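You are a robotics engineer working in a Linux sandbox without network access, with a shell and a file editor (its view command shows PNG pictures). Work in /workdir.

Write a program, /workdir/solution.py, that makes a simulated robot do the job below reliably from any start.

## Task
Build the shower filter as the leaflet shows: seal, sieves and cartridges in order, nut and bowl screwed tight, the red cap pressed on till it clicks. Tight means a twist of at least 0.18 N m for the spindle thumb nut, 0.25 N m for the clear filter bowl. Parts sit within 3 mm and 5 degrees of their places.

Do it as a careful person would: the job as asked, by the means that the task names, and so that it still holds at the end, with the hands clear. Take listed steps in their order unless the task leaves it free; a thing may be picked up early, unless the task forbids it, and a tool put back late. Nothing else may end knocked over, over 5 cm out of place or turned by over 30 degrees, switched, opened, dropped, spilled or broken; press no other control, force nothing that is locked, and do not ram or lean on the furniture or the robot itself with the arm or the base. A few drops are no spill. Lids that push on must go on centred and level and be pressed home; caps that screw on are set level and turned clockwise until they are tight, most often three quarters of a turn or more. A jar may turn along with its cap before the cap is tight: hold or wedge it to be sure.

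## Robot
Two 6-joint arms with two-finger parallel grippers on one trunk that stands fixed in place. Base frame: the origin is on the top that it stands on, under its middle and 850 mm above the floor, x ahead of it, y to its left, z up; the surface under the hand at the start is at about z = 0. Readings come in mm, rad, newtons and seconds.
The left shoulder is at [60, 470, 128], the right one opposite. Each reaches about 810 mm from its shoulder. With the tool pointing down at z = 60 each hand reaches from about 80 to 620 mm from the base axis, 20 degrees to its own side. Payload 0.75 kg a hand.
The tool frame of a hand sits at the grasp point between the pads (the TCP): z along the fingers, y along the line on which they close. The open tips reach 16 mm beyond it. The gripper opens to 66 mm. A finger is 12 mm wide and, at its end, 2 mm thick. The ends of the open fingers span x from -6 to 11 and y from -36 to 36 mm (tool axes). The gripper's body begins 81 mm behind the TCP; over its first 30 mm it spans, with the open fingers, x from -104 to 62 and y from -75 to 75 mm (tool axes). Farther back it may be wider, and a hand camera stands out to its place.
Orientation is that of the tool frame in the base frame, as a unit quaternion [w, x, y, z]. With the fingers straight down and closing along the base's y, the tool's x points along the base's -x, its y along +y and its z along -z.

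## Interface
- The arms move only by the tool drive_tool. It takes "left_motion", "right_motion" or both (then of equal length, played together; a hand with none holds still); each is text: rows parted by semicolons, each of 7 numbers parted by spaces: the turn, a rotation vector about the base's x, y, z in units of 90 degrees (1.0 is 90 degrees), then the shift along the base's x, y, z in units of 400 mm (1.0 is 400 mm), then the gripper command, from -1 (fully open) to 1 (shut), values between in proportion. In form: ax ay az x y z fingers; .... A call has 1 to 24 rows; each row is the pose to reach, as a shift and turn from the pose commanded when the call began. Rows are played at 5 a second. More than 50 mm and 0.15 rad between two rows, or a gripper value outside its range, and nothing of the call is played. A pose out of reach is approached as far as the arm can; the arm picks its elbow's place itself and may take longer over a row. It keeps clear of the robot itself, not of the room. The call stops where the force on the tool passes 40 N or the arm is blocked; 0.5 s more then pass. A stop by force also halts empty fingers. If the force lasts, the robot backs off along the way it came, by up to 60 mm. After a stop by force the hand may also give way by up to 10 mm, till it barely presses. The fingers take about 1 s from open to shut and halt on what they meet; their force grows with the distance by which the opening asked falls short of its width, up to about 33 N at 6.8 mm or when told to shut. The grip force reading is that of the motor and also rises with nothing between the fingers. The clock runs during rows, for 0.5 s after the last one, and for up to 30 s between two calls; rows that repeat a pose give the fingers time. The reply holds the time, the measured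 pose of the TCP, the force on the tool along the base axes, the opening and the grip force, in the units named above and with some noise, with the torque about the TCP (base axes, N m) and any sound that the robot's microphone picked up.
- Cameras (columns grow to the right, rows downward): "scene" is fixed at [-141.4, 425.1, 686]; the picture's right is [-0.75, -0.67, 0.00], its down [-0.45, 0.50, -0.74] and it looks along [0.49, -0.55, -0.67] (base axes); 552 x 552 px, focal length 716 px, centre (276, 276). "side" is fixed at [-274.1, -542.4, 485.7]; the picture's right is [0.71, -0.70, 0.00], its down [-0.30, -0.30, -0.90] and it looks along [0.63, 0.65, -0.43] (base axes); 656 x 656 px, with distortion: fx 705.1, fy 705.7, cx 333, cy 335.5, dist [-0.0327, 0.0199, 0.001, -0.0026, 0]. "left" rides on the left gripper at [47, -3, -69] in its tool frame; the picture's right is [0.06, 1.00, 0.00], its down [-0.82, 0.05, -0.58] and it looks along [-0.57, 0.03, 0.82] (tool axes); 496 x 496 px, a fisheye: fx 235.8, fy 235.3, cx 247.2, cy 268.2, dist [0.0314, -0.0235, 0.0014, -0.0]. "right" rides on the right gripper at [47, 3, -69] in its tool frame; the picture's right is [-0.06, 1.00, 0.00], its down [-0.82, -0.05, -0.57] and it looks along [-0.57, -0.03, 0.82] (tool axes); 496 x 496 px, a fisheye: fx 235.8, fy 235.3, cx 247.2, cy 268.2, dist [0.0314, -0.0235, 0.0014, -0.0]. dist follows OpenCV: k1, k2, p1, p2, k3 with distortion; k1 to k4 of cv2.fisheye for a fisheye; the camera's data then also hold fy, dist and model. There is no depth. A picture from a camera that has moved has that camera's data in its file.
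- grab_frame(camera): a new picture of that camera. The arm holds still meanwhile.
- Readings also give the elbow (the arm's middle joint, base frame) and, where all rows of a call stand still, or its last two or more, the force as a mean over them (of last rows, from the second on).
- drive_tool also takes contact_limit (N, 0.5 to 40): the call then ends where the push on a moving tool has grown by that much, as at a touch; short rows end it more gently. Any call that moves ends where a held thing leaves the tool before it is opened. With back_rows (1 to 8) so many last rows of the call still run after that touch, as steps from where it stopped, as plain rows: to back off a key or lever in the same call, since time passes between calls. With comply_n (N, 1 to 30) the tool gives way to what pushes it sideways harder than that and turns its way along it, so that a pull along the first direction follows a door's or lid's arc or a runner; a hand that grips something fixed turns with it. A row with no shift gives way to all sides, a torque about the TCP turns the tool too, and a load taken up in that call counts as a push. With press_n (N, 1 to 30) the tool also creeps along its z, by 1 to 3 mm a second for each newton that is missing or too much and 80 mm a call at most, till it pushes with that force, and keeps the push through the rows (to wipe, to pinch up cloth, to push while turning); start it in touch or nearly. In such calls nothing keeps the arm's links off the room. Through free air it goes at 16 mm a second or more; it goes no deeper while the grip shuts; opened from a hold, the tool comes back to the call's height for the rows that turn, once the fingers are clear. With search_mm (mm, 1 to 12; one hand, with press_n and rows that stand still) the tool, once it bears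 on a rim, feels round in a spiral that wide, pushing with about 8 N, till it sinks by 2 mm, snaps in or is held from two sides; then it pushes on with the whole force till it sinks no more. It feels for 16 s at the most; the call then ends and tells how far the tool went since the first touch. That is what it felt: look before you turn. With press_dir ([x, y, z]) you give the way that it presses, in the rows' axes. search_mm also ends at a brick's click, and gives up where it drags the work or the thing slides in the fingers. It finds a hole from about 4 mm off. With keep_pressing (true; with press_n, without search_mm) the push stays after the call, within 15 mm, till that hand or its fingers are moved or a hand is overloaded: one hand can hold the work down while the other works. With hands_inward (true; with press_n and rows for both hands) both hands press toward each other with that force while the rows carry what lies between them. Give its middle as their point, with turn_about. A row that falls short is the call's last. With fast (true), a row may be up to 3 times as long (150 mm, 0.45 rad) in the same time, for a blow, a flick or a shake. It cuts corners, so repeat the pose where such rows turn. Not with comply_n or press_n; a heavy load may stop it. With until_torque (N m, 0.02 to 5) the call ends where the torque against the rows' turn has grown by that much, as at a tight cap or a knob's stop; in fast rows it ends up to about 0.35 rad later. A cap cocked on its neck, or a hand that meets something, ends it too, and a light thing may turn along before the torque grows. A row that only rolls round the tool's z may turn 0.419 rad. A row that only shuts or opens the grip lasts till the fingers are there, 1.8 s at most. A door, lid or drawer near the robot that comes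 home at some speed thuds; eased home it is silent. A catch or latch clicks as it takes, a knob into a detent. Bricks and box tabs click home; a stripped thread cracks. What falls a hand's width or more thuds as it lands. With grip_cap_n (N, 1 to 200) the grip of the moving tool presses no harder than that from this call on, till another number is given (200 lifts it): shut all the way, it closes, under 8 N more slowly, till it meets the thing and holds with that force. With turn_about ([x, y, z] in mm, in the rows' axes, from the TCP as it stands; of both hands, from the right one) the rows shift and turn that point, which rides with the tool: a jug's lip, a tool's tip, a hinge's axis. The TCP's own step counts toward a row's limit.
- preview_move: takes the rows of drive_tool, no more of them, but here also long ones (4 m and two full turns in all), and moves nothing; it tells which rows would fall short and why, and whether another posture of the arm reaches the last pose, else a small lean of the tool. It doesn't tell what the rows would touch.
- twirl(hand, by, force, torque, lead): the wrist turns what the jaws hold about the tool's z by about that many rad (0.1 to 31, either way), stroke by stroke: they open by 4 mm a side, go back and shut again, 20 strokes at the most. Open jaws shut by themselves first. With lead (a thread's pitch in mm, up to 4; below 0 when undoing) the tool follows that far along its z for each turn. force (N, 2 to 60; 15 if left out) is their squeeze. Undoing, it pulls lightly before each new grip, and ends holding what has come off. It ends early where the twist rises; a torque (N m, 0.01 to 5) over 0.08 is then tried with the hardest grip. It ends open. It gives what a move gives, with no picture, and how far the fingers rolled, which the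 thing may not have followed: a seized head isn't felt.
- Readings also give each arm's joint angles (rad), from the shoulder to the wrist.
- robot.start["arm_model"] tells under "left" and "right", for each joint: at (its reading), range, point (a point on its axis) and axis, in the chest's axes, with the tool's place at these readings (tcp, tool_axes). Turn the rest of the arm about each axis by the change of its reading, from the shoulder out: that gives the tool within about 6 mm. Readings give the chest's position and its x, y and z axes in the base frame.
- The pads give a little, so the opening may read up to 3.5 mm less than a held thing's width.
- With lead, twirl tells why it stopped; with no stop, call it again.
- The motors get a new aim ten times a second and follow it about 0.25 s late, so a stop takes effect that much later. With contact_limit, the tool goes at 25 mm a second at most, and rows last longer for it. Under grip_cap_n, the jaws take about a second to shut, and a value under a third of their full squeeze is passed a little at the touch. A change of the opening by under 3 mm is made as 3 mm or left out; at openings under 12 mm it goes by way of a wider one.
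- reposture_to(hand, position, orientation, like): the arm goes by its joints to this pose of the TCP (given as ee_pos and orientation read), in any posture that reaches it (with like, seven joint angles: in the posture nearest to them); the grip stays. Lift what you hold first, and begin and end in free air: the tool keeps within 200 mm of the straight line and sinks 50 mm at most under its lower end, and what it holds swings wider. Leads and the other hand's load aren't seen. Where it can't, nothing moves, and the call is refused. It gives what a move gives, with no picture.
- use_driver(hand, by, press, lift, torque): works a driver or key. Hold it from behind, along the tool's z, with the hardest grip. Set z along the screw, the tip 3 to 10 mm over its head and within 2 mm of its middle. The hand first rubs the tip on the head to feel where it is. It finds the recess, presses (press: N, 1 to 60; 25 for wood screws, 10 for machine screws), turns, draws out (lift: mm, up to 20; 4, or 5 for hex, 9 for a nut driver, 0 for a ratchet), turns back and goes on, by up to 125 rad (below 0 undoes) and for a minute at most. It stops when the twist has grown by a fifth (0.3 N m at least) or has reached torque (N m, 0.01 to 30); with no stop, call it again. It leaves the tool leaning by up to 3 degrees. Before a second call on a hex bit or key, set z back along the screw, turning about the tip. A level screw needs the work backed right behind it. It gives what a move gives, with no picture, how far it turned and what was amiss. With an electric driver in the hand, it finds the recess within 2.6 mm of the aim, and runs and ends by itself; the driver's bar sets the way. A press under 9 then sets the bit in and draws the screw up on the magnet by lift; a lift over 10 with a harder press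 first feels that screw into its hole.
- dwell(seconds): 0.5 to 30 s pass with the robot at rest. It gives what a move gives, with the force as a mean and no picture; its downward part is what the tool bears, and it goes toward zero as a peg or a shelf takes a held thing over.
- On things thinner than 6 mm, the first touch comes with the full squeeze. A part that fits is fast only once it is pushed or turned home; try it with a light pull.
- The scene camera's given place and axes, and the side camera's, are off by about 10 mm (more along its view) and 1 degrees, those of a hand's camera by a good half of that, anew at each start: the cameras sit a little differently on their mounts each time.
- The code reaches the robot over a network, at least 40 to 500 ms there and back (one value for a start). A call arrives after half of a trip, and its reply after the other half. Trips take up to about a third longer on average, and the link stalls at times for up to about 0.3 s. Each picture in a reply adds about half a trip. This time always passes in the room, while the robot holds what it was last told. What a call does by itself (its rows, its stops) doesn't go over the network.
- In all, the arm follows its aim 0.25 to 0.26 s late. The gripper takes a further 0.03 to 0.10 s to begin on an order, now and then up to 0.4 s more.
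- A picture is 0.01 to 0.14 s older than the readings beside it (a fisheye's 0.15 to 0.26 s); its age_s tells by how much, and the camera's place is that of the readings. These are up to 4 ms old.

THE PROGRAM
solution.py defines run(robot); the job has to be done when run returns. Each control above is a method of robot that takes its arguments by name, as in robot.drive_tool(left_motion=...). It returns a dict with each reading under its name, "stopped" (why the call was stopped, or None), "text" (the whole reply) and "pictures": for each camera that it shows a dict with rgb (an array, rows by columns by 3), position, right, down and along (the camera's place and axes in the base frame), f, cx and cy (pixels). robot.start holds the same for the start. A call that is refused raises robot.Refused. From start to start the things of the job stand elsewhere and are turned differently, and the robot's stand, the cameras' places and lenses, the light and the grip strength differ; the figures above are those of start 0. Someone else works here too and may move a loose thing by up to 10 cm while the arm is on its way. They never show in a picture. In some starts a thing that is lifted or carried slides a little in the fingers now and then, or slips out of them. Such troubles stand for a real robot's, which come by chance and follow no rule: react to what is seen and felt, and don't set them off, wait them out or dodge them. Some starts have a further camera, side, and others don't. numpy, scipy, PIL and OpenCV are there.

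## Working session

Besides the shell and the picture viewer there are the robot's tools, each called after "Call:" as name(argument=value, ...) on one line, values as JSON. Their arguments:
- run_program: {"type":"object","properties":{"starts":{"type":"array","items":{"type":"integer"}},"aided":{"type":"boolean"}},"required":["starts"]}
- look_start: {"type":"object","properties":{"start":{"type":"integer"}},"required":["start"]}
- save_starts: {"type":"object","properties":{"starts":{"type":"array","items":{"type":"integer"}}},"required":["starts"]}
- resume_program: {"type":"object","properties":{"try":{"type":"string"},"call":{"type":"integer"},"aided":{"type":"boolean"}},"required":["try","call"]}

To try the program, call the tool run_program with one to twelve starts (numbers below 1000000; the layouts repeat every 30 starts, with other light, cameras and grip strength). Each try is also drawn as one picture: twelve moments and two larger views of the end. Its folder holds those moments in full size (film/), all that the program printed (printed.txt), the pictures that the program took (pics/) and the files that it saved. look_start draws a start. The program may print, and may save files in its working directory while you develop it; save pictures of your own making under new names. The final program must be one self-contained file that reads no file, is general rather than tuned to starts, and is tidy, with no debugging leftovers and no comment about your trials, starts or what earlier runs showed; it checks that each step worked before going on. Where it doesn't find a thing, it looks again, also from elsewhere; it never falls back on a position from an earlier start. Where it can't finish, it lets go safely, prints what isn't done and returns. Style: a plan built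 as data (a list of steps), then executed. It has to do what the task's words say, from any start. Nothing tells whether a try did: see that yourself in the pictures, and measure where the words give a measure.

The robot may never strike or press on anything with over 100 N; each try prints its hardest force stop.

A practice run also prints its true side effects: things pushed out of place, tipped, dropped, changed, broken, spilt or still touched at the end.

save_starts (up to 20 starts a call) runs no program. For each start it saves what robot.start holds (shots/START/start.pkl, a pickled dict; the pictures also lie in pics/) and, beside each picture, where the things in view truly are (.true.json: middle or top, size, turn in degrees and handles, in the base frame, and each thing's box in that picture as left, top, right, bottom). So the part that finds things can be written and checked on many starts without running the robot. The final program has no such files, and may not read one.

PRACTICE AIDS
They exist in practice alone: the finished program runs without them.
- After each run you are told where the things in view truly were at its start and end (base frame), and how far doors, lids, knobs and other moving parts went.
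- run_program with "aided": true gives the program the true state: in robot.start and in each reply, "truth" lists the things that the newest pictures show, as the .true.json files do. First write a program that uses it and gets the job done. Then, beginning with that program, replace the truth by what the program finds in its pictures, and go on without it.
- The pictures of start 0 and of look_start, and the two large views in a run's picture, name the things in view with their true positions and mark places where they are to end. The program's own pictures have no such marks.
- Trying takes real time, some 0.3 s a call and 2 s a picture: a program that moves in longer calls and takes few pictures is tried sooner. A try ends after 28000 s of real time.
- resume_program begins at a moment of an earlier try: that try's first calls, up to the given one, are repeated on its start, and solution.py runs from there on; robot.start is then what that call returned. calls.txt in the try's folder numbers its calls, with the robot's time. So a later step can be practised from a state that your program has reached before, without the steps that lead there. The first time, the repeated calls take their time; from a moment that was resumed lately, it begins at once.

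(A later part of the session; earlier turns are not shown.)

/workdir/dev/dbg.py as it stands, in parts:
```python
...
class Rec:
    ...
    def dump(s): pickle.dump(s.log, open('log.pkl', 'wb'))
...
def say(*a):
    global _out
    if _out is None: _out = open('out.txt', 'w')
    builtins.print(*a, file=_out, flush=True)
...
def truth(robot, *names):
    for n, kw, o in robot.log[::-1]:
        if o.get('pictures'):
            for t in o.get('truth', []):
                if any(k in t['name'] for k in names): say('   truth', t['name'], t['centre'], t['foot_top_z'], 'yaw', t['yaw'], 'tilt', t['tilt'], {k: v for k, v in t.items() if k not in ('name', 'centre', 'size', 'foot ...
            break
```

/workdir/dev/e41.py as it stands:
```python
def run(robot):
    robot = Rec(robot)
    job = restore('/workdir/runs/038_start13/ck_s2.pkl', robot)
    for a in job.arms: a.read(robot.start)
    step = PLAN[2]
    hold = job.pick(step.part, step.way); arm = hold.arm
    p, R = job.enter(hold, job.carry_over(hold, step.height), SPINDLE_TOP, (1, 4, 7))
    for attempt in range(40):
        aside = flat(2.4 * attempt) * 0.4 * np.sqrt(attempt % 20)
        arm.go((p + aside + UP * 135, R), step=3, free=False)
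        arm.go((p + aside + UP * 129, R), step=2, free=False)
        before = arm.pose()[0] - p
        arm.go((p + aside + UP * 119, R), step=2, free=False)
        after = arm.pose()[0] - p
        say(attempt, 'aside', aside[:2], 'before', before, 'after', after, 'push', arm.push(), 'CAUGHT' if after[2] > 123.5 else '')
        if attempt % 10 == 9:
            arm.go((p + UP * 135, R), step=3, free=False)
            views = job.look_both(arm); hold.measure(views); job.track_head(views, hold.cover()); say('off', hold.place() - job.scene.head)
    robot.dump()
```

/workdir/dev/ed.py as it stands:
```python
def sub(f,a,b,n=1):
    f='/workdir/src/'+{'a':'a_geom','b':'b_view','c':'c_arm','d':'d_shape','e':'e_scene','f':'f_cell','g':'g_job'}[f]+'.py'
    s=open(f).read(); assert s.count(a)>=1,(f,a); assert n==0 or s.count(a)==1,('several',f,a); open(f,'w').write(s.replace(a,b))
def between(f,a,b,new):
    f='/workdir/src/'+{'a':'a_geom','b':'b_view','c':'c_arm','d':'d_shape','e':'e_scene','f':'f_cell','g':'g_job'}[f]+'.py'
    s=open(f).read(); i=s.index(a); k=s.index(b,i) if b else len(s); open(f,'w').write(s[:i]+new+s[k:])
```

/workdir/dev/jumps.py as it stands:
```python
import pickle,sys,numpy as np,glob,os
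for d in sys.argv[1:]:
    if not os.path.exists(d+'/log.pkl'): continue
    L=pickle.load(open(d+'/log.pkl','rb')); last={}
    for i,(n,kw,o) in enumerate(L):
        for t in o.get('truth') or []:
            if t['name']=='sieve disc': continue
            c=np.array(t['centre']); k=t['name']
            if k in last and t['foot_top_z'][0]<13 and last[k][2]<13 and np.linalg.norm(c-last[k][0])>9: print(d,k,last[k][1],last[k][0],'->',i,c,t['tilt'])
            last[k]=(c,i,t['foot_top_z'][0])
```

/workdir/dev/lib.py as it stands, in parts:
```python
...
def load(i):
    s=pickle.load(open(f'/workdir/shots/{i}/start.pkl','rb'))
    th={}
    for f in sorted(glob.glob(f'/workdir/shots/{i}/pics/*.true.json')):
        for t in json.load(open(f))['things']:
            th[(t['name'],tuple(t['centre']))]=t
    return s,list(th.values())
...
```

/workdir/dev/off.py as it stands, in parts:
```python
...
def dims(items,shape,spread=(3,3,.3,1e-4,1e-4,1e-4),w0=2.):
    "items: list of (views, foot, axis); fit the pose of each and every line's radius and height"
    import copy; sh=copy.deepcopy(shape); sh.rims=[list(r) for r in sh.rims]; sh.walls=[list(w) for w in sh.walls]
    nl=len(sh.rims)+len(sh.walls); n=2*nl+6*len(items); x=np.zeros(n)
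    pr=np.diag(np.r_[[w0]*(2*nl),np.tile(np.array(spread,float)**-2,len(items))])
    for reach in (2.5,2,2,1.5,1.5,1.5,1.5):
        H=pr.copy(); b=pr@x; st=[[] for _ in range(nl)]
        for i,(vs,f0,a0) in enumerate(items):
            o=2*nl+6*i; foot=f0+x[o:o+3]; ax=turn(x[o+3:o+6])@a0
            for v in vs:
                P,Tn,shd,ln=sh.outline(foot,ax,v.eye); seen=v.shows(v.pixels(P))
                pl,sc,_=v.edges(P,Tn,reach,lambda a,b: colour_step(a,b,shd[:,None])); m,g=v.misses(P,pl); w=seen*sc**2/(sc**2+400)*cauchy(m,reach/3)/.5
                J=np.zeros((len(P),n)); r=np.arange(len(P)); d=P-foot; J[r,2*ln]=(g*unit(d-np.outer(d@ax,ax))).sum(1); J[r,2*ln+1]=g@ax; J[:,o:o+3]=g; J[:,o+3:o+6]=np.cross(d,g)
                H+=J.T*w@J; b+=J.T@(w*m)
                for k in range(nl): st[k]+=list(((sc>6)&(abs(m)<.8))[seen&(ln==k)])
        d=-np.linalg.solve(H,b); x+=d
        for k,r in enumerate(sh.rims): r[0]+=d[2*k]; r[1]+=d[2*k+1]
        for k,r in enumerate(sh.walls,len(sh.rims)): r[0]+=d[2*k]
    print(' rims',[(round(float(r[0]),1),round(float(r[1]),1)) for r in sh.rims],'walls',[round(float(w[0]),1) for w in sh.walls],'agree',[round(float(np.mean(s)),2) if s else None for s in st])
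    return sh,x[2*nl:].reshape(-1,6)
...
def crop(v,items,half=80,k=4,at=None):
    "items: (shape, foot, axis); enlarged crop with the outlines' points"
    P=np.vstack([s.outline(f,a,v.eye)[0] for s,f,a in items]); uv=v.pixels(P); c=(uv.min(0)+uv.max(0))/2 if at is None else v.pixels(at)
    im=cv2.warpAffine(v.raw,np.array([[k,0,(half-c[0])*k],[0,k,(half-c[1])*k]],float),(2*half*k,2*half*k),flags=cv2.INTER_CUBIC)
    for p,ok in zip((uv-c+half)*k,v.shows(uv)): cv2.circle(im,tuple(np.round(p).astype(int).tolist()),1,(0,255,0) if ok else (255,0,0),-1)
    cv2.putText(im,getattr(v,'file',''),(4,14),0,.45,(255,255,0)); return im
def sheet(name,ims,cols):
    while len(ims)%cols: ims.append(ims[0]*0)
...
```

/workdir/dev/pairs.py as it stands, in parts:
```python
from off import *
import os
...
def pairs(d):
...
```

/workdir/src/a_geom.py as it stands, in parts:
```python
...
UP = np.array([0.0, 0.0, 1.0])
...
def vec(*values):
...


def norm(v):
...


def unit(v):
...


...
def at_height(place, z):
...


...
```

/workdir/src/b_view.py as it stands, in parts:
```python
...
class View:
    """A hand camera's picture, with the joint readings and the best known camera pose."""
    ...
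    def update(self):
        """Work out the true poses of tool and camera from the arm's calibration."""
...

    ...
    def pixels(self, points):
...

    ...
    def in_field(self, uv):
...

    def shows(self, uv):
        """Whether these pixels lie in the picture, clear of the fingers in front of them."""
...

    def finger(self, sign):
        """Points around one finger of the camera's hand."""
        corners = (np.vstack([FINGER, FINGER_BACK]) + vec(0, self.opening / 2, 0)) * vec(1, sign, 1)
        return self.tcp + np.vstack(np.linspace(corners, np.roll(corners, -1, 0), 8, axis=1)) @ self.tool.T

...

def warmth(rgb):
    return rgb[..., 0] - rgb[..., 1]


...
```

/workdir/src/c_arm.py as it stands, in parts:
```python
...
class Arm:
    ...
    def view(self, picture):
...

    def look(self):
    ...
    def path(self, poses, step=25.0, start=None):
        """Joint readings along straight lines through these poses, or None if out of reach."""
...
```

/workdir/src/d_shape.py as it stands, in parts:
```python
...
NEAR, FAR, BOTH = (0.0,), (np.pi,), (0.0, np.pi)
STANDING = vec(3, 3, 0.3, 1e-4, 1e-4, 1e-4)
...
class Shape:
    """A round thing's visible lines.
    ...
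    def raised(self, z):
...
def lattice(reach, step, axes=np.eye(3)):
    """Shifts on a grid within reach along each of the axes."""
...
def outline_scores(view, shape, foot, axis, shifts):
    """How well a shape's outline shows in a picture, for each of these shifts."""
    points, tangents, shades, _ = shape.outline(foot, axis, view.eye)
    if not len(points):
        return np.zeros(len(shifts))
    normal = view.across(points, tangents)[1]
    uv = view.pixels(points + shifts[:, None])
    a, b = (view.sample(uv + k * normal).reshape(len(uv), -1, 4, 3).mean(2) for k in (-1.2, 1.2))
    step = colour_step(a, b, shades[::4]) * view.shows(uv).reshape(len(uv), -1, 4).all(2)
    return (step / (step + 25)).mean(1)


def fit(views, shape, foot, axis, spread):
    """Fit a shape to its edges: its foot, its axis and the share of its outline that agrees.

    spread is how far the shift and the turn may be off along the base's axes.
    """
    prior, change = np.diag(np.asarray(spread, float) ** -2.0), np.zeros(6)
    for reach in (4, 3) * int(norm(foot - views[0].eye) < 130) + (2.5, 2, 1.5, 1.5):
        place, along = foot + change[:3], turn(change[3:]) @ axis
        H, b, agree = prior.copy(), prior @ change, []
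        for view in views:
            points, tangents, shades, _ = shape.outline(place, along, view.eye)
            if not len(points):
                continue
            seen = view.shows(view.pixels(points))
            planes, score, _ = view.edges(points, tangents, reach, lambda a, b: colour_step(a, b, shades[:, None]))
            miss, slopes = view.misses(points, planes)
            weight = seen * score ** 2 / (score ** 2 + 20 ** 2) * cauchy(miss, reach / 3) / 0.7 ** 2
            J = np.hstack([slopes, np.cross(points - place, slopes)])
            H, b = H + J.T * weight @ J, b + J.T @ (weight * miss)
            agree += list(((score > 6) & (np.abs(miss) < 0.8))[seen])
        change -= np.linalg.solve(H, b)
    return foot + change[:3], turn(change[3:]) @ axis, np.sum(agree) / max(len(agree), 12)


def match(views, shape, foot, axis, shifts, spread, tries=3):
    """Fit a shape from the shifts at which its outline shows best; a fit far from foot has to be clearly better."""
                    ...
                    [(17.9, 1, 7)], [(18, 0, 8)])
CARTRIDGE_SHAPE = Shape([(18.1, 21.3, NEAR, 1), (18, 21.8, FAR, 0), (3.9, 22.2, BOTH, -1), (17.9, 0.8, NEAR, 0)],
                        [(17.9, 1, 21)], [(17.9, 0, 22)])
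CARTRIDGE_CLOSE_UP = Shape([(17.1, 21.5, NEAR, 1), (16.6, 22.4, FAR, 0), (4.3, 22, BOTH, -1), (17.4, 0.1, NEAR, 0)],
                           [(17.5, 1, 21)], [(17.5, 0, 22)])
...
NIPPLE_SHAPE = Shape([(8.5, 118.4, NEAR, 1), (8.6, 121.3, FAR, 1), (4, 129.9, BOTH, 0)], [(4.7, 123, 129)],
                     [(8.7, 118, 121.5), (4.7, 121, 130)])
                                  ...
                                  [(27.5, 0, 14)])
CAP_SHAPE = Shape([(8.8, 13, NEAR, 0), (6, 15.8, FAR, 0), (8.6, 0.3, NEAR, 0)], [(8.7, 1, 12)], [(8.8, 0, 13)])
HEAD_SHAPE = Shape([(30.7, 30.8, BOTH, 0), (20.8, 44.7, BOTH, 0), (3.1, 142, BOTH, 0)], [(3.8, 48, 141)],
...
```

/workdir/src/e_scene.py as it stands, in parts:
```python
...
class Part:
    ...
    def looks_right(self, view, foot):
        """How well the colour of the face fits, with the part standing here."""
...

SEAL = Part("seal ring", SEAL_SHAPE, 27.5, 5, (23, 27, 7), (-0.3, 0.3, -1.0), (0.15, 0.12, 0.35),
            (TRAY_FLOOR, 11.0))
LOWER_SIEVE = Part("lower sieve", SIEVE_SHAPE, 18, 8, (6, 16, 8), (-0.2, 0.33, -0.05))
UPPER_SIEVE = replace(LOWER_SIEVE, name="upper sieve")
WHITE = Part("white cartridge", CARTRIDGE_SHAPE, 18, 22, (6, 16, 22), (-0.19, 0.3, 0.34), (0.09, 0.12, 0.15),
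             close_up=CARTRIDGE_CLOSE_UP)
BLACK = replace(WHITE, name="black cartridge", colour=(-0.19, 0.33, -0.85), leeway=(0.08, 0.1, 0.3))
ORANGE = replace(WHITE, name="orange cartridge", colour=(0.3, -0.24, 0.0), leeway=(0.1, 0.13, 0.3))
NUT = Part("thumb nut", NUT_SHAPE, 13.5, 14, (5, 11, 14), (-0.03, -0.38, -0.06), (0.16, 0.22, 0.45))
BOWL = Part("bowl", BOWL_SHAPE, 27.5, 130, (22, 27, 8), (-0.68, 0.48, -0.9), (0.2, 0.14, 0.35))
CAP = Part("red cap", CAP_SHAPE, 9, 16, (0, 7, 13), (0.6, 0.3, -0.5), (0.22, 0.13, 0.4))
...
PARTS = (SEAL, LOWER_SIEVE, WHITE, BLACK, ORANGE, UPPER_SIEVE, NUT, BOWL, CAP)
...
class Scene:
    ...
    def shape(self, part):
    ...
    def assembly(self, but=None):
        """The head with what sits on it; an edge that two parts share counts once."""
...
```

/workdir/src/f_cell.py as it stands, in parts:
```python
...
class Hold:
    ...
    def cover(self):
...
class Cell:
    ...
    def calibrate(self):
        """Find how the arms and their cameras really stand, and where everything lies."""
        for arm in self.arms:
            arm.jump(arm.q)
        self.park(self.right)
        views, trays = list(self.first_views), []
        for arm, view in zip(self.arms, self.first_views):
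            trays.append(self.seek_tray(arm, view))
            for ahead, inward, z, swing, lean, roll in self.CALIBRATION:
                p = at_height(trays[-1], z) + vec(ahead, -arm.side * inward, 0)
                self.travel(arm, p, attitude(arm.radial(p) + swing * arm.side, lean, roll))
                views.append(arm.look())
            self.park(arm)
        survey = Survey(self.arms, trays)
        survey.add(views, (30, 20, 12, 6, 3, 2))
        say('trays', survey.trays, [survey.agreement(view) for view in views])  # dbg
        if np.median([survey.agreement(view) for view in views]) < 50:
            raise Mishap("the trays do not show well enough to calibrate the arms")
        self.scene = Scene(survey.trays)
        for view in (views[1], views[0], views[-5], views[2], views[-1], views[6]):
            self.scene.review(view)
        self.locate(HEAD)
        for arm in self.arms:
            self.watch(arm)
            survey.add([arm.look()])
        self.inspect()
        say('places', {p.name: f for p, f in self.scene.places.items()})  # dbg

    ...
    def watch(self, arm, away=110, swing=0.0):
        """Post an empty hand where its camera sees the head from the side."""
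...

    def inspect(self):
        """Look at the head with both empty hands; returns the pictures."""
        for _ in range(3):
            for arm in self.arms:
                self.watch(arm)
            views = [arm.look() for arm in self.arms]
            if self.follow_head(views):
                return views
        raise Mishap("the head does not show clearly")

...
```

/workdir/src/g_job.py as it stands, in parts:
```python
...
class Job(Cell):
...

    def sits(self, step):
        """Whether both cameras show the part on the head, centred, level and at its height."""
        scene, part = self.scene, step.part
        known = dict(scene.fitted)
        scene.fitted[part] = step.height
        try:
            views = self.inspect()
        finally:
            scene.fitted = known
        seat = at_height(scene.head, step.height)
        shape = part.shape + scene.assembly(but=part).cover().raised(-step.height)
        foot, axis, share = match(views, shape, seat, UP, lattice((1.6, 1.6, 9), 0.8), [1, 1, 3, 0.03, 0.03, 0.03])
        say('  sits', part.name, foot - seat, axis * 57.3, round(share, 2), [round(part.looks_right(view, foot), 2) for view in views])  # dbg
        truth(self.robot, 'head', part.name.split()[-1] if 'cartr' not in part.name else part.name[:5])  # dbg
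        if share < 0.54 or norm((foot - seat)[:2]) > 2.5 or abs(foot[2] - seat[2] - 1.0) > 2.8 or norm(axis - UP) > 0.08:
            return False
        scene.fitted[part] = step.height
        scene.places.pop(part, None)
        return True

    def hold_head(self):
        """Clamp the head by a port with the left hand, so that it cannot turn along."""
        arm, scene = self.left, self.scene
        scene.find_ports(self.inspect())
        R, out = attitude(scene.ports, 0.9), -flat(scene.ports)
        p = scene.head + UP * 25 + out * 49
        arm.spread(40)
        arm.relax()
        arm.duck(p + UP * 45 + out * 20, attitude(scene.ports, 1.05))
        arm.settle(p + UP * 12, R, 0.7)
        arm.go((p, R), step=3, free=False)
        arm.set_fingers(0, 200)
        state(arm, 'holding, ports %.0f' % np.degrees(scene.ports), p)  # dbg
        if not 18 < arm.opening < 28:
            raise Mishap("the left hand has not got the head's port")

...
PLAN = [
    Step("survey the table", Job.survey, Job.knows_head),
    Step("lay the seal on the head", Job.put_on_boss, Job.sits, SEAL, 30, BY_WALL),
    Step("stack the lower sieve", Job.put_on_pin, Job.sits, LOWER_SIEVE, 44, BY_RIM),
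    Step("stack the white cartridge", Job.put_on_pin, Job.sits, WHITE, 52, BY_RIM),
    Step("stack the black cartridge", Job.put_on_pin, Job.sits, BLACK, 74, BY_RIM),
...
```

```bash
cd /workdir/dev && sed -i "s/if t\['name'\]=='sieve disc': continue/if t['name']=='sieve disc' or 'foot_top_z' not in t: continue/" jumps.py && python3 jumps.py ../runs/03[6-8]* ../runs/040*; cat > w9.py <<'E'
from pairs import *
ims=[]
for step,sc,vs,rel,tilt in pairs('/workdir/runs/040_start107'):
    if step.part is WHITE and rel[2]<150:
        h=match(vs,sc.assembly()+step.part.shape.cover().raised(rel[2]),sc.head,UP,lattice((12,12,0),.8),STANDING*vec(1,1,3,1,1,1))[0]
        S=WHITE.close_up; R=vs[0].tool
        f,ax,sh=match(vs,S,h+rel,UP,lattice((4,1,4),.6,R),[3,3,3,.08,.08,.08],5)
        print(vs[0].file,'true in hand',(h+rel-vs[0].tcp)@R,'fit',(f-vs[0].tcp)@R,round(sh,2),tilt)
        if len(ims)<4: ims+=[crop(v,[(S,f,ax)],half=[66,33][k],k=[5,10][k]) for k,v in enumerate(vs)]
sheet('w',ims,2)
E
python3 w9.py
```

```text
../runs/036_start9 white floss cartridge 164 [157. 158.  15.] -> 165 [207. 197.  15.] 0
../runs/036_start9 red vent cap 1077 [231. -73.   8.] -> 1078 [230. -74.  18.] 0
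../runs/038_start13 orange bead cartridge 814 [263. 156.  23.] -> 815 [270. 156.  15.] 0
../runs/038_start14 white floss cartridge 205 [265.  99.  15.] -> 206 [329. 144.  15.] 0
../runs/040_start91 black carbon cartridge 247 [262. 231.  15.] -> 248 [290. 219.  15.] 0
../runs/040_start96 black carbon cartridge 196 [265. 221.  15.] -> 197 [296. 219.  15.] 0
../runs/040_start96 black carbon cartridge 197 [296. 219.  15.] -> 198 [327. 218.  15.] 0
208_left.png true in hand [ 9.27  0.18 17.31] fit [ 9.3  -0.11 16.36] 0.6 1
213_left.png true in hand [ 9.3   0.41 18.  ] fit [ 9.11 -0.02 16.56] 0.61 1
221_left.png true in hand [ 9.37  0.53 17.86] fit [ 5.63  0.4  19.93] 0.58 2
227_left.png true in hand [ 9.45  0.36 17.48] fit [ 7.67  0.09 17.78] 0.61 1
235_left.png true in hand [ 9.37  0.55 17.19] fit [ 9.23  0.   16.12] 0.61 1
242_left.png true in hand [ 9.37 -0.3  16.93] fit [ 9.2   0.04 16.15] 0.57 1
251_left.png true in hand [ 8.83 -0.27 17.37] fit [ 9.14 -0.03 16.22] 0.58 1
261_left.png true in hand [ 9.43  0.43 16.98] fit [ 6.86  0.37 18.57] 0.55 1
267_left.png true in hand [ 9.33  0.22 17.99] fit [ 8.42 -0.21 17.25] 0.58 1
272_left.png true in hand [ 9.19  0.21 17.95] fit [ 6.17  0.12 19.26] 0.54 1
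278_left.png true in hand [ 9.57  0.63 17.69] fit [ 8.5   0.45 16.89] 0.57 1
286_left.png true in hand [ 9.59  0.2  17.62] fit [ 7.7  -0.98 17.52] 0.58 1
295_left.png true in hand [ 8.62  0.25 17.14] fit [ 9.17  0.01 16.25] 0.59 1
304_left.png true in hand [ 9.06 -0.05 17.28] fit [ 7.13  0.1  18.27] 0.56 1
315_left.png true in hand [ 9.37  0.02 17.49] fit [ 8.2  -0.81 16.98] 0.56 0
322_left.png true in hand [ 9.55 -0.09 16.94] fit [ 9.55 -0.24 15.59] 0.65 1
330_left.png true in hand [ 9.42  0.23 17.71] fit [ 9.53 -0.18 15.59] 0.52 1
339_left.png true in hand [ 9.38 -0.24 16.64] fit [ 8.74  0.2  16.6 ] 0.58 1
346_left.png true in hand [ 9.19 -0.34 16.93] fit [ 5.12  0.31 20.4 ] 0.65 1
351_left.png true in hand [ 9.37  0.49 17.54] fit [ 8.12  0.06 17.2 ] 0.6 1
358_left.png true in hand [ 9.08  0.33 17.28] fit [ 9.45 -0.29 15.69] 0.57 0
```

View /workdir/v/w.png

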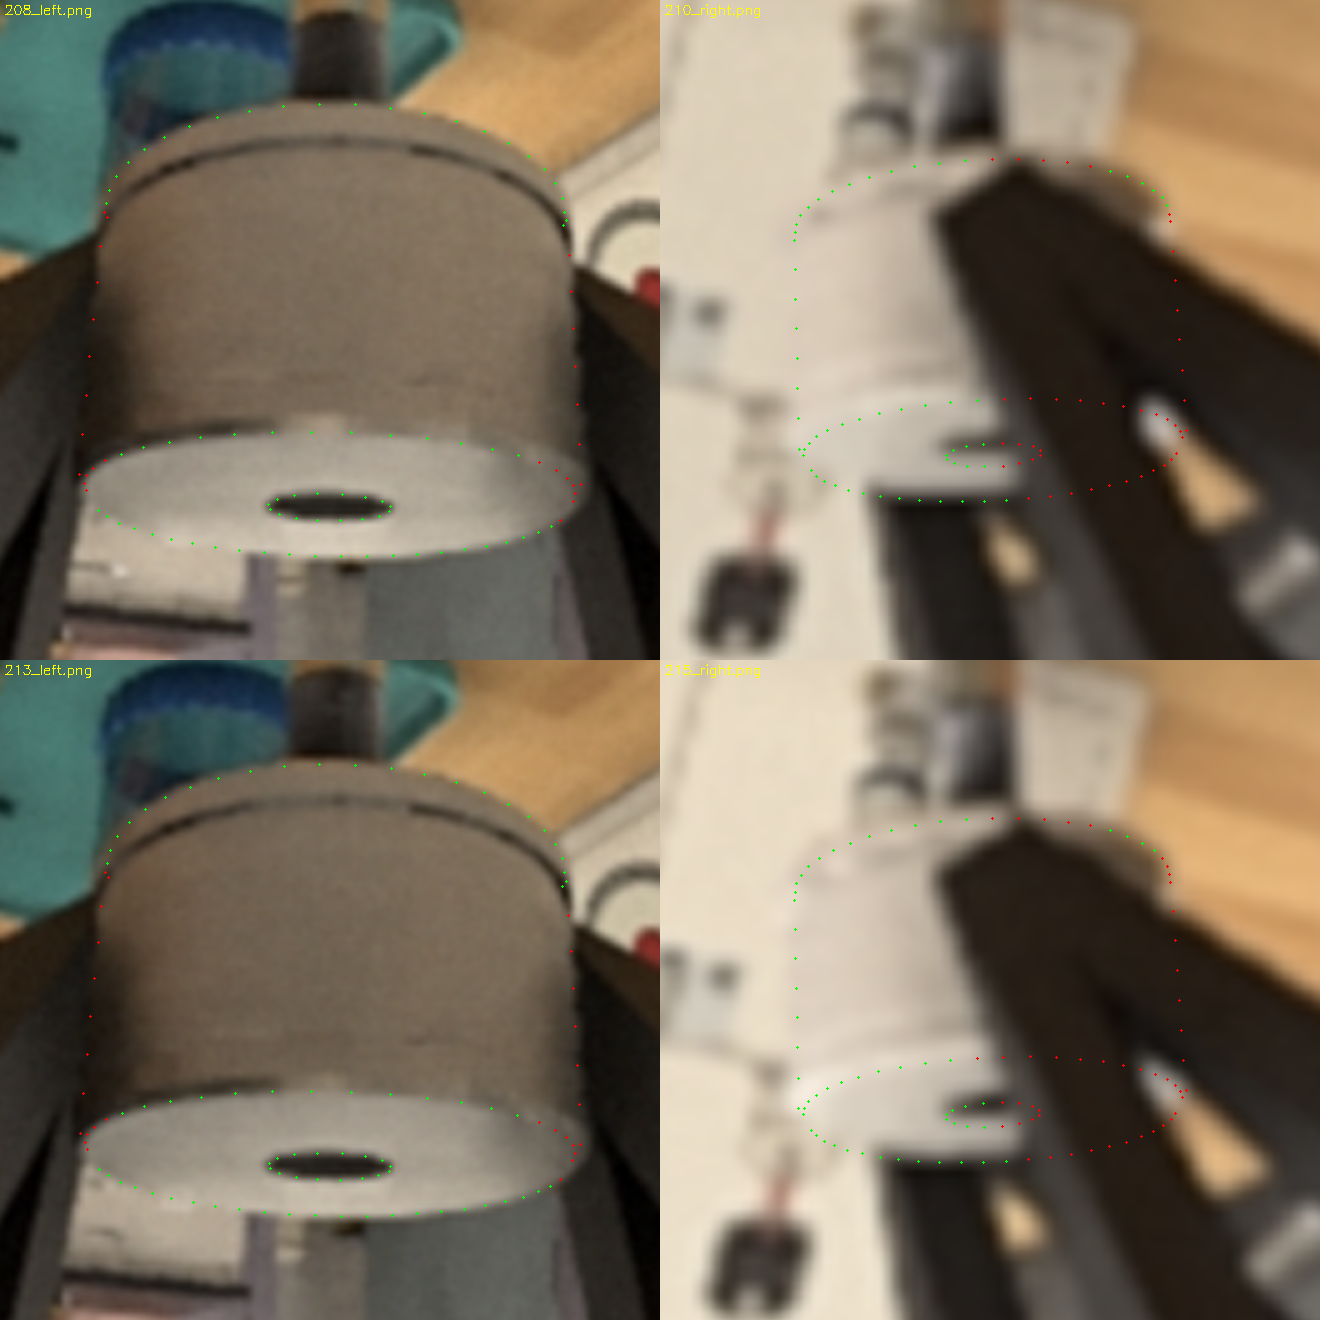

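```bash
cd /workdir/dev && cp -r ../src /tmp/src_bak3 && python3 - <<'E'
from ed import *
sub('b','''    def finger(self, sign):''','''    def sees(self, points):
        """Whether these points show; the fingers cannot hide what lies between them."""
        uv, between = self.pixels(points), np.abs((points - self.tcp) @ self.tool[:, 1]) < self.opening / 2 + 2
        return self.shows(uv) | (self.in_field(uv) & between & (self.facing is None) & UNMASK)

    def finger(self, sign):''')
sub('b','''def warmth(rgb):''','''UNMASK = True
def warmth(rgb):''')
sub('d','''view.shows(uv).reshape(len(uv), -1, 4).all(2)''','''view.sees(points + shifts[:, None]).reshape(len(uv), -1, 4).all(2)''')
sub('d','''seen = view.shows(view.pixels(points))''','''seen = view.sees(points)''')
E
sed -i 's/seen=v.shows(v.pixels(P))/seen=v.sees(P)/; s/zip((uv-c+half)\*k,v.shows(uv))/zip((uv-c+half)*k,v.sees(P))/' off.py
cat > mkpairs.py <<'E'
from pairs import *
import glob,os
out=[]
for d in sorted(glob.glob('/workdir/runs/03[68]*')+glob.glob('/workdir/runs/040*')):
    if not os.path.exists(d+'/ck_s2.pkl'): continue
    cnt={}
    for step,sc,vs,rel,tilt in pairs(d):
        if rel[2]>sc.tallest+9: continue
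        cnt[step.text]=cnt.get(step.text,0)+1
        if cnt[step.text]>(5 if d.endswith(('107','96')) else 2): continue
        cover=step.part.shape.cover().raised(rel[2])
        h=match(vs,sc.assembly()+cover,sc.head,UP,lattice((12,12,0),.8),STANDING*vec(1,1,3,1,1,1))[0]
        if BOWL in sc.fitted: h=match(vs,NIPPLE_SHAPE.raised(35)+cover,h,UP,lattice((2.4,2.4,0),.4),[1,1,1,1e-4,1e-4,1e-4])[0]
        out.append((d[-12:],PLAN.index(step),[{k:x for k,x in v.__dict__.items() if k not in('arm','rgb','fingers','facing','truth')} for v in vs],h,rel,tilt))
pickle.dump(out,open('/tmp/pairs.pkl','wb')); print(len(out))
E
time python3 mkpairs.py; ls -la /tmp/pairs.pkl
```

```text
269
-rw-r--r-- 1 agent agent 397510657 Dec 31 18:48 /tmp/pairs.pkl
real	1m46.606s
user	1m44.890s
sys	0m2.855s
```

```bash
cd /workdir/dev && cat > evp.py <<'E'
from off import *
import off
DATA=pickle.load(open('/tmp/pairs.pkl','rb'))
def views(ds):
    vs=[]
    for d in ds:
        v=View.__new__(View); v.__dict__.update(d); v.rgb=cv2.GaussianBlur(v.raw.astype(np.float32),(0,0),.7); v.fingers=v.facing=None; vs.append(v)
    vs[1].facing=vs[0]; return vs
def evaluate(name,parts,shape=None,refit=False,reps=2):
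    rng=np.random.default_rng(0); out={}; items=[]
    for d,k,ds,h,rel,tilt in DATA:
        P=PLAN[k].part
        if P not in parts: continue
        vs=views(ds); S=shape or P.close_up or P.shape
        for r in range(reps):
            f,ax,sh=match(vs,S,h+rel+rng.normal(0,1.,3),unit(UP+rng.normal(0,.015,3)),lattice((4,1,4),.6,vs[0].tool),[3,3,3,.08,.08,.08],5)
            e=f+(ax-UP)*P.height/2-h-rel; fw=unit(at_height(-vs[0].tool[:,0] if P is BOWL else vs[0].tool[:,2],0))
            out.setdefault(P.name.replace('lower ','').replace('upper ',''),[]).append(np.r_[norm(e[:2]),sh,e@fw,e@np.cross(UP,fw),e[2],norm(ax-UP)*57.3-tilt])
        if refit: items.append((vs,f,ax))
    for n,o in out.items(): o=np.array(o); print(name,n,len(o),'rms %.2f max %.1f >1.6: %d'%(np.sqrt(np.mean(o[:,0]**2)),o[:,0].max(),(o[:,0]>1.6).sum()),'share',np.percentile(o[:,1],[0,10,50]),'mean fw,left,z,tilt',o[:,2:].mean(0),'sd',o[:,2:].std(0))
    if refit: return dims(items[::1+len(items)//45],S,(3,3,3,.08,.08,.08))[0]
E
cat > w10.py <<'E'
from evp import *
off.UNMASK=bool(int(sys.argv[1]))
evaluate(sys.argv[1],PARTS,reps=1)
E
export OMP_NUM_THREADS=1; time (python3 w10.py 0 > /tmp/a & python3 w10.py 1 > /tmp/b; wait); cat /tmp/a /tmp/b
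```

```text
0 seal ring 35 rms 1.04 max 2.7 >1.6: 2 share [0.49 0.55 0.68] mean fw,left,z,tilt [-0.6   0.08  0.83 -0.17] sd [0.71 0.44 0.7  0.65]
0 sieve 61 rms 0.79 max 1.5 >1.6: 0 share [0.58 0.68 0.81] mean fw,left,z,tilt [-0.31 -0.04  0.63 -5.85] sd [ 0.54  0.49  0.46 31.8 ]
0 white cartridge 30 rms 1.52 max 4.8 >1.6: 6 share [0.57 0.59 0.72] mean fw,left,z,tilt [ 0.49 -0.18  0.28  0.  ] sd [1.38 0.38 0.64 0.78]
0 black cartridge 30 rms 0.68 max 1.4 >1.6: 0 share [0.66 0.73 0.79] mean fw,left,z,tilt [ 0.07 -0.21  0.33  0.08] sd [0.41 0.5  0.53 1.  ]
0 orange cartridge 28 rms 0.85 max 1.5 >1.6: 0 share [0.55 0.7  0.82] mean fw,left,z,tilt [-0.2  -0.03  0.57  0.  ] sd [0.64 0.52 0.56 0.93]
0 thumb nut 25 rms 0.81 max 1.5 >1.6: 0 share [0.68 0.74 0.83] mean fw,left,z,tilt [-0.3   0.31  0.07 -0.24] sd [0.52 0.46 0.47 0.58]
0 bowl 35 rms 1.42 max 3.0 >1.6: 8 share [0.42 0.49 0.6 ] mean fw,left,z,tilt [-0.08  0.   -0.47  0.46] sd [0.75 1.21 0.74 0.52]
0 red cap 25 rms 0.56 max 1.7 >1.6: 1 share [0.71 0.75 0.89] mean fw,left,z,tilt [-0.1   0.07  0.15 -1.27] sd [0.38 0.4  0.34 0.7 ]
1 seal ring 35 rms 1.05 max 2.5 >1.6: 2 share [0.49 0.56 0.68] mean fw,left,z,tilt [-0.61  0.09  0.85 -0.15] sd [0.7  0.49 0.74 0.68]
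1 sieve 61 rms 0.80 max 1.6 >1.6: 0 share [0.52 0.62 0.72] mean fw,left,z,tilt [-0.29 -0.03  0.6  -5.79] sd [ 0.55  0.49  0.46 31.77]
1 white cartridge 30 rms 0.99 max 2.2 >1.6: 3 share [0.55 0.57 0.71] mean fw,left,z,tilt [-0.34 -0.21  0.48  0.1 ] sd [0.8  0.43 0.78 0.85]
1 black cartridge 30 rms 0.67 max 1.3 >1.6: 0 share [0.61 0.69 0.76] mean fw,left,z,tilt [-0.   -0.2   0.35  0.12] sd [0.42 0.49 0.52 1.  ]
1 orange cartridge 28 rms 0.87 max 1.6 >1.6: 0 share [0.52 0.66 0.8 ] mean fw,left,z,tilt [-0.3  -0.02  0.6  -0.01] sd [0.62 0.53 0.57 0.94]
1 thumb nut 25 rms 0.94 max 2.2 >1.6: 1 share [0.68 0.73 0.77] mean fw,left,z,tilt [-0.42  0.31  0.12 -0.17] sd [0.62 0.48 0.51 0.59]
1 bowl 35 rms 1.39 max 2.9 >1.6: 8 share [0.43 0.48 0.58] mean fw,left,z,tilt [-0.06  0.04 -0.41  0.51] sd [0.81 1.13 0.65 0.6 ]
1 red cap 25 rms 0.63 max 1.8 >1.6: 1 share [0.72 0.77 0.87] mean fw,left,z,tilt [-0.16  0.08  0.18 -1.25] sd [0.46 0.4  0.3  0.72]
real	0m29.958s
user	0m57.810s
sys	0m0.935s
```

```bash
cd /workdir/dev && cat > w11.py <<'E'
from evp import *
C=(WHITE,BLACK,ORANGE)
if sys.argv[1]=='0':
    S=Shape([(17.2, 21.6, NEAR, 1), (17, 22.1, FAR, 0), (4.3, 22, BOTH, -1), (17.5, 0.1, NEAR, 0)],[(17.9, 4, 19)], [(17.5, 0, 22)])
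    S=evaluate('a',C,S,True,1); S=evaluate('a2',C,S,True,1)
    S=evaluate('sieve',(LOWER_SIEVE,UPPER_SIEVE),None,True,1); evaluate('sieve2',(LOWER_SIEVE,UPPER_SIEVE),S,False,1)
else:
    S=Shape([(17.2, 21.6, NEAR, 1), (17, 22.1, FAR, 0), (4.3, 22, BOTH, -1), (17.5, 0.1, NEAR, 0), (17.9, 3.3, NEAR, 1)],[(17.9, 4, 19)], [(17.5, 0, 22)])
    S=evaluate('b',C,S,True,1); S=evaluate('b2',C,S,True,1)
    S=evaluate('nut',(NUT,),None,True,1); evaluate('nut2',(NUT,),S,False,1)
    S=evaluate('cap',(CAP,),None,True,1); evaluate('cap2',(CAP,),S,False,1)
E
export OMP_NUM_THREADS=1; time (python3 w11.py 0 > /tmp/a & python3 w11.py 1 > /tmp/b; wait); cat /tmp/a /tmp/b
```

```text
a white cartridge 30 rms 0.93 max 2.0 >1.6: 3 share [0.51 0.6  0.7 ] mean fw,left,z,tilt [-0.08 -0.22  0.45 -0.22] sd [0.8  0.41 0.75 0.6 ]
a black cartridge 30 rms 0.71 max 1.4 >1.6: 0 share [0.65 0.69 0.78] mean fw,left,z,tilt [ 0.23 -0.2   0.35 -0.13] sd [0.4  0.5  0.57 0.8 ]
a orange cartridge 28 rms 0.85 max 1.5 >1.6: 0 share [0.54 0.67 0.79] mean fw,left,z,tilt [-0.13 -0.01  0.58 -0.07] sd [0.69 0.48 0.56 0.85]
 rims [(17.3, 21.7), (16.8, 22.2), (4.3, 21.9), (17.6, 0.3)] walls [17.7] agree [0.61, 0.81, 0.9, 0.75, 0.62]
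a2 white cartridge 30 rms 1.02 max 2.1 >1.6: 3 share [0.57 0.59 0.69] mean fw,left,z,tilt [-0.31 -0.23  0.58 -0.21] sd [0.85 0.43 0.79 0.58]
a2 black cartridge 30 rms 0.70 max 1.3 >1.6: 0 share [0.64 0.69 0.78] mean fw,left,z,tilt [ 0.19 -0.2   0.38 -0.14] sd [0.41 0.5  0.56 0.83]
a2 orange cartridge 28 rms 0.85 max 1.5 >1.6: 0 share [0.52 0.67 0.8 ] mean fw,left,z,tilt [-0.2   0.    0.63 -0.1 ] sd [0.67 0.48 0.57 0.85]
 rims [(17.3, 21.7), (16.8, 22.2), (4.3, 21.9), (17.6, 0.3)] walls [17.7] agree [0.61, 0.81, 0.9, 0.75, 0.62]
sieve sieve 61 rms 0.82 max 1.6 >1.6: 0 share [0.52 0.62 0.71] mean fw,left,z,tilt [-0.33 -0.03  0.59 -5.63] sd [ 0.58  0.48  0.47 31.81]
 rims [(17.5, 7.6), (17.0, 8.5), (4.2, 8.1), (17.9, -0.1)] walls [17.9] agree [0.54, 0.7, 0.93, 0.86, 0.68]
sieve2 sieve 61 rms 0.81 max 1.5 >1.6: 0 share [0.55 0.67 0.77] mean fw,left,z,tilt [-0.28  0.    0.61 -5.6 ] sd [ 0.59  0.48  0.49 31.8 ]
b white cartridge 30 rms 1.08 max 2.3 >1.6: 3 share [0.5  0.52 0.6 ] mean fw,left,z,tilt [ 0.62 -0.14  0.3  -0.09] sd [0.77 0.41 0.67 0.51]
b black cartridge 30 rms 0.73 max 1.4 >1.6: 0 share [0.5  0.56 0.63] mean fw,left,z,tilt [ 0.31 -0.19  0.33 -0.14] sd [0.38 0.5  0.57 0.81]
b orange cartridge 28 rms 0.88 max 1.7 >1.6: 2 share [0.46 0.56 0.64] mean fw,left,z,tilt [ 0.02 -0.01  0.57 -0.16] sd [0.72 0.51 0.6  0.73]
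 rims [(17.3, 21.8), (16.9, 22.1), (4.3, 21.9), (17.6, 0.2), (17.3, 3.5)] walls [17.8] agree [0.59, 0.82, 0.9, 0.74, 0.58, 0.61]
b2 white cartridge 30 rms 0.92 max 1.9 >1.6: 1 share [0.56 0.62 0.68] mean fw,left,z,tilt [-0.18 -0.23  0.57 -0.16] sd [0.75 0.43 0.77 0.43]
b2 black cartridge 30 rms 0.71 max 1.3 >1.6: 0 share [0.62 0.64 0.72] mean fw,left,z,tilt [ 0.22 -0.2   0.39 -0.16] sd [0.41 0.51 0.57 0.65]
b2 orange cartridge 28 rms 0.88 max 1.5 >1.6: 0 share [0.53 0.68 0.75] mean fw,left,z,tilt [-0.18 -0.01  0.68 -0.16] sd [0.7  0.5  0.62 0.51]
 rims [(17.3, 21.8), (16.9, 22.1), (4.3, 21.9), (17.6, 0.3), (17.1, 3.3)] walls [17.8] agree [0.59, 0.82, 0.9, 0.74, 0.6, 0.62]
nut thumb nut 25 rms 0.89 max 1.6 >1.6: 0 share [0.69 0.72 0.79] mean fw,left,z,tilt [-0.38  0.32  0.1  -0.2 ] sd [0.56 0.48 0.49 0.59]
 rims [(12.7, 13.8), (3.9, 13.9), (13.1, 5.3), (7.8, -0.1)] walls [13.1] agree [0.87, 0.94, 0.73, 0.89, 0.47]
nut2 thumb nut 25 rms 0.91 max 1.5 >1.6: 0 share [0.69 0.72 0.82] mean fw,left,z,tilt [-0.34  0.34  0.19 -0.16] sd [0.58 0.5  0.51 0.5 ]
cap red cap 25 rms 0.61 max 1.8 >1.6: 1 share [0.69 0.78 0.87] mean fw,left,z,tilt [-0.16  0.08  0.18 -1.24] sd [0.44 0.39 0.31 0.76]
 rims [(8.9, 13.4), (6.5, 15.4), (8.7, 0.3)] walls [8.7] agree [0.93, 0.91, 0.88, 0.71]
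cap2 red cap 25 rms 0.56 max 1.5 >1.6: 0 share [0.73 0.76 0.89] mean fw,left,z,tilt [-0.07  0.09  0.19 -0.12] sd [0.39 0.39 0.34 0.36]
real	0m35.083s
user	1m5.017s
sys	0m3.086s
```

```bash
cd /workdir/dev && python3 - <<'E'
from ed import *
sub('b',' & (self.facing is None) & UNMASK)',' & (self.facing is None))')
sub('b','UNMASK = True\n','')
between('d','CARTRIDGE_CLOSE_UP =','SEAL_SHAPE','''CARTRIDGE_CLOSE_UP = Shape([(17.3, 21.8, NEAR, 1), (16.9, 22.1, FAR, 0), (4.3, 21.9, BOTH, -1), (17.6, 0.2, NEAR, 0),
                            (17.3, 3.5, NEAR, 1)], [(17.8, 4, 19)], [(17.5, 0, 22)])
''')
sub('d','CARTRIDGE_SHAPE = Shape','''SIEVE_CLOSE_UP = Shape([(17.5, 7.6, NEAR, 1), (17, 8.5, FAR, 0), (4.2, 8.1, BOTH, -1), (17.9, 0, NEAR, 0)],
                       [(17.9, 1, 7)], [(17.5, 0, 8)])
CARTRIDGE_SHAPE = Shape''')
sub('d','[(8.8, 13, NEAR, 0), (6, 15.8, FAR, 0), (8.6, 0.3, NEAR, 0)]','[(8.9, 13.4, NEAR, 0), (6.5, 15.4, FAR, 0), (8.7, 0.3, NEAR, 0)]')
sub('e','(-0.2, 0.33, -0.05))','(-0.2, 0.33, -0.05), close_up=SIEVE_CLOSE_UP)')
E
sed -i 's/^off.UNMASK.*//' w10.py; python3 w10.py 1; cd ..; cat runs/03[68]*/out.txt runs/040*/out.txt | grep "^  sits" | sed 's/np.float64//g; s/[][(),]/ /g' | awk '{n=NF; k=$2 $3; if ($2=="bowl") k=$2; sh=$(n-2); c=($(n-1)>$n)?$(n-1):$n; z=$(n-6); printf "%s %.2f/%.2f/%.1f\n", k, sh, c, z}' | sort | awk '{a[$1]=a[$1] " " $2} END {for (k in a) print k, a[k]}'
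```

```text
1 seal ring 35 rms 1.05 max 2.5 >1.6: 2 share [0.49 0.56 0.68] mean fw,left,z,tilt [-0.61  0.09  0.85 -0.15] sd [0.7  0.49 0.74 0.68]
1 sieve 61 rms 0.79 max 1.5 >1.6: 0 share [0.56 0.64 0.75] mean fw,left,z,tilt [-0.31 -0.02  0.61 -5.67] sd [ 0.54  0.48  0.47 31.85]
1 white cartridge 30 rms 0.90 max 2.0 >1.6: 1 share [0.57 0.63 0.69] mean fw,left,z,tilt [-0.15 -0.23  0.55 -0.14] sd [0.75 0.42 0.76 0.41]
1 black cartridge 30 rms 0.72 max 1.5 >1.6: 0 share [0.62 0.65 0.72] mean fw,left,z,tilt [ 0.24 -0.21  0.37 -0.16] sd [0.4  0.51 0.57 0.64]
1 orange cartridge 28 rms 0.89 max 1.5 >1.6: 0 share [0.57 0.69 0.75] mean fw,left,z,tilt [-0.16 -0.02  0.65 -0.17] sd [0.72 0.5  0.62 0.49]
1 thumb nut 25 rms 0.94 max 2.2 >1.6: 1 share [0.68 0.73 0.77] mean fw,left,z,tilt [-0.42  0.31  0.12 -0.17] sd [0.62 0.48 0.51 0.59]
1 bowl 35 rms 1.39 max 2.9 >1.6: 8 share [0.43 0.48 0.58] mean fw,left,z,tilt [-0.06  0.04 -0.41  0.51] sd [0.81 1.13 0.65 0.6 ]
1 red cap 25 rms 0.57 max 1.6 >1.6: 0 share [0.72 0.76 0.9 ] mean fw,left,z,tilt [-0.06  0.09  0.2  -0.09] sd [0.39 0.4  0.33 0.29]
sealring  0.46/0.18/-0.6 0.46/0.19/-0.4 0.47/0.20/0.7 0.49/0.16/-0.8 0.49/0.18/-0.3 0.49/0.19/-0.4 0.49/0.20/-0.3 0.49/0.21/-0.3 0.51/0.18/-0.3 0.52/0.18/-0.7 0.73/0.28/-0.0 0.73/0.42/1.1 0.76/0.27/0.9 0.76/0.36/1.6 0.78/0.28/0.6 0.78/0.36/0.5 0.78/0.43/0.8 0.79/0.41/0.7 0.81/0.20/1.2 0.81/0.30/0.8 0.81/0.47/-0.1 0.81/0.51/0.9 0.81/0.68/0.8 0.82/0.26/-0.2 0.83/0.16/0.8 0.83/0.45/0.7 0.87/0.41/0.7 0.88/0.21/1.3
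redcap  0.39/0.00/-3.1 0.50/0.00/-3.0 0.52/0.00/-3.4 0.72/0.82/1.3 0.72/0.88/0.8 0.78/0.78/0.9 0.81/0.75/1.3 0.84/0.83/0.9 0.86/0.88/0.8 0.88/0.72/1.0 0.88/0.94/0.7 0.89/0.71/1.0 0.89/0.88/0.9 0.89/0.88/1.3 0.89/0.92/1.0 0.89/0.95/0.7 0.90/0.77/0.8 0.90/0.78/0.8 0.90/0.85/0.9 0.90/0.86/1.0 0.91/0.82/1.2 0.91/0.84/0.9 0.91/0.87/1.0 0.92/0.78/1.2 0.92/0.83/1.1 0.92/0.84/1.0 0.92/0.85/1.2 0.92/0.87/1.0 0.92/0.87/1.1 0.92/0.91/0.8 0.92/0.93/1.1 0.94/0.78/0.9 0.94/0.81/0.9 0.95/0.79/1.0 0.95/0.86/0.8
blackcartridge  0.40/0.01/-0.9 0.56/0.99/1.4 0.61/0.96/0.5 0.66/0.99/0.8 0.68/0.98/0.3 0.69/0.95/0.8 0.70/0.93/0.5 0.71/0.94/1.1 0.74/0.85/1.2 0.77/0.97/0.9 0.78/0.95/1.0 0.80/0.96/0.8 0.80/0.97/0.8 0.81/0.97/0.6 0.84/0.91/1.2 0.89/0.97/1.0 0.89/0.97/1.1
orangecartridge  0.32/0.00/-0.2 0.35/0.00/-0.9 0.37/0.00/-0.8 0.38/0.00/-0.7 0.38/0.00/-0.8 0.73/0.85/0.5 0.78/0.95/0.8 0.79/0.70/0.4 0.79/0.82/1.0 0.80/0.87/1.0 0.82/0.57/0.9 0.82/0.75/0.9 0.82/0.93/0.8 0.83/0.87/0.7 0.84/0.83/1.3 0.84/0.85/0.9 0.84/0.89/0.8 0.85/0.89/0.8 0.86/0.87/0.9 0.88/0.80/0.7 0.90/0.78/0.8
uppersieve  0.67/0.98/0.9 0.70/0.95/1.0 0.71/0.96/0.7 0.73/0.00/-7.5 0.74/0.97/0.9 0.76/0.94/0.5 0.76/0.97/0.8 0.77/0.93/0.7 0.77/0.99/0.7 0.80/0.96/0.9 0.80/0.99/1.0 0.81/0.98/0.8 0.83/0.98/0.7 0.83/0.98/0.8 0.84/0.98/0.8 0.86/0.97/0.9 0.87/0.94/1.1
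thumbnut  0.61/0.45/1.0 0.64/0.32/0.9 0.65/0.60/0.5 0.65/0.61/0.6 0.66/0.37/0.9 0.66/0.41/0.6 0.66/0.54/0.8 0.66/0.59/0.3 0.69/0.53/0.7 0.69/0.53/1.0 0.69/0.60/0.5 0.70/0.33/0.6 0.70/0.59/0.5 0.70/0.59/1.1 0.70/0.60/1.0 0.70/0.72/0.9 0.71/0.38/1.1 0.71/0.50/1.1 0.71/0.59/0.5 0.72/0.43/0.9 0.72/0.65/0.9 0.73/0.27/0.9 0.73/0.29/0.8 0.73/0.48/1.0 0.73/0.58/0.8 0.74/0.41/0.9 0.74/0.46/0.7 0.75/0.50/1.0 0.75/0.57/0.8 0.77/0.40/1.0 0.77/0.57/1.1 0.78/0.37/1.2
lowersieve  0.31/0.84/-2.0 0.36/0.97/-4.1 0.37/0.89/-2.9 0.60/0.53/1.2 0.67/0.71/0.7 0.70/0.47/1.1 0.70/0.82/1.3 0.71/0.51/1.5 0.71/0.55/1.5 0.71/0.89/1.4 0.71/0.93/1.3 0.72/0.89/0.7 0.72/0.95/0.7 0.73/0.86/0.6 0.75/0.87/1.2 0.76/0.82/0.4 0.76/0.83/1.7 0.77/0.85/0.7 0.77/0.87/0.7 0.78/0.95/1.0 0.78/0.98/0.7
bowl  0.24/0.01/-2.8 0.67/0.07/0.9 0.69/0.11/1.0 0.73/0.08/0.6 0.74/0.09/0.3 0.74/0.10/0.3 0.74/0.12/0.6 0.75/0.13/1.1 0.77/0.12/0.7 0.77/0.13/0.7 0.78/0.10/0.7 0.78/0.12/0.6 0.79/0.11/0.9 0.79/0.12/0.9 0.80/0.10/0.5 0.80/0.10/0.7 0.80/0.11/0.4 0.80/0.12/0.5 0.81/0.10/0.5 0.82/0.08/0.5 0.82/0.10/0.9 0.82/0.13/0.7 0.82/0.14/0.8 0.83/0.09/1.0 0.83/0.12/0.3 0.83/0.12/0.8 0.83/0.13/0.6 0.83/0.14/0.8 0.84/0.16/0.4 0.85/0.13/0.6 0.86/0.09/0.6 0.86/0.18/0.6 0.87/0.11/0.6
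whitecartridge  0.30/0.00/-0.5 0.34/0.00/-0.0 0.34/0.00/-0.5 0.35/0.00/-0.0 0.35/0.00/-0.1 0.35/0.00/2.1 0.36/0.00/0.1 0.38/0.00/-0.3 0.38/0.00/0.1 0.39/0.00/-0.1 0.39/0.00/-0.2 0.41/0.00/-0.3 0.42/0.00/0.3 0.74/0.79/1.4 0.77/0.56/1.5 0.79/0.93/0.8 0.79/0.94/0.8 0.80/0.81/1.5 0.82/0.89/1.3 0.83/0.84/1.1 0.84/0.36/1.5 0.84/0.74/1.3 0.85/0.98/1.1 0.87/0.96/1.2 0.88/0.92/0.9 0.88/0.94/1.1 0.88/0.99/1.2 0.89/0.58/0.8 0.90/0.92/0.9
```

```bash
cd /workdir/dev && python3 - <<'E'
from ed import *
between('g','    def sits(self','    def hold_head(','''    def sits(self, step):
        """Whether the part shows on the head at its height, at a first look or from farther round."""
        scene = self.scene
        if not any(self.shows_seated(step.part, step.height, swing) for swing in (0.0, 0.25)):
            return False
        scene.fitted[step.part] = step.height
        scene.places.pop(step.part, None)
        return True

    def shows_seated(self, part, height, swing):
        """Whether both cameras show a part on the head: centred, level and at this height."""
        scene, known = self.scene, self.scene.fitted
        scene.fitted = {**known, part: height}
        try:
            views = self.inspect(swing)
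        finally:
            scene.fitted = known
        seat = at_height(scene.head, height)
        shape = part.shape + scene.assembly(but=part).cover().raised(-height)
        foot, axis, share = match(views, shape, seat, UP, lattice((1.6, 1.6, 9), 0.8), [1, 1, 3, 0.03, 0.03, 0.03])
        colour = max(part.looks_right(view, foot) for view in views)
        say('  sits', part.name, foot - seat, axis * 57.3, round(share, 2), round(colour, 2))  # dbg
        truth(self.robot, 'head', part.name.split()[-1] if 'cartr' not in part.name else part.name[:5])  # dbg
        placed = norm((foot - seat)[:2]) < 2.5 and abs(foot[2] - height - 0.8) < 2.8 and norm(axis - UP) < 0.08
        return placed and share + 0.15 * colour > 0.6

''')
sub('f','''    def inspect(self):''','''    def inspect(self, swing=0.0):''')
sub('f','''            for arm in self.arms:
                self.watch(arm)
            views = [arm.look() for arm in self.arms]''','''            for arm in self.arms:
                self.watch(arm, swing=swing)
            views = [arm.look() for arm in self.arms]''')
E
cd ..; ./mk
```

```text
(no output)
```

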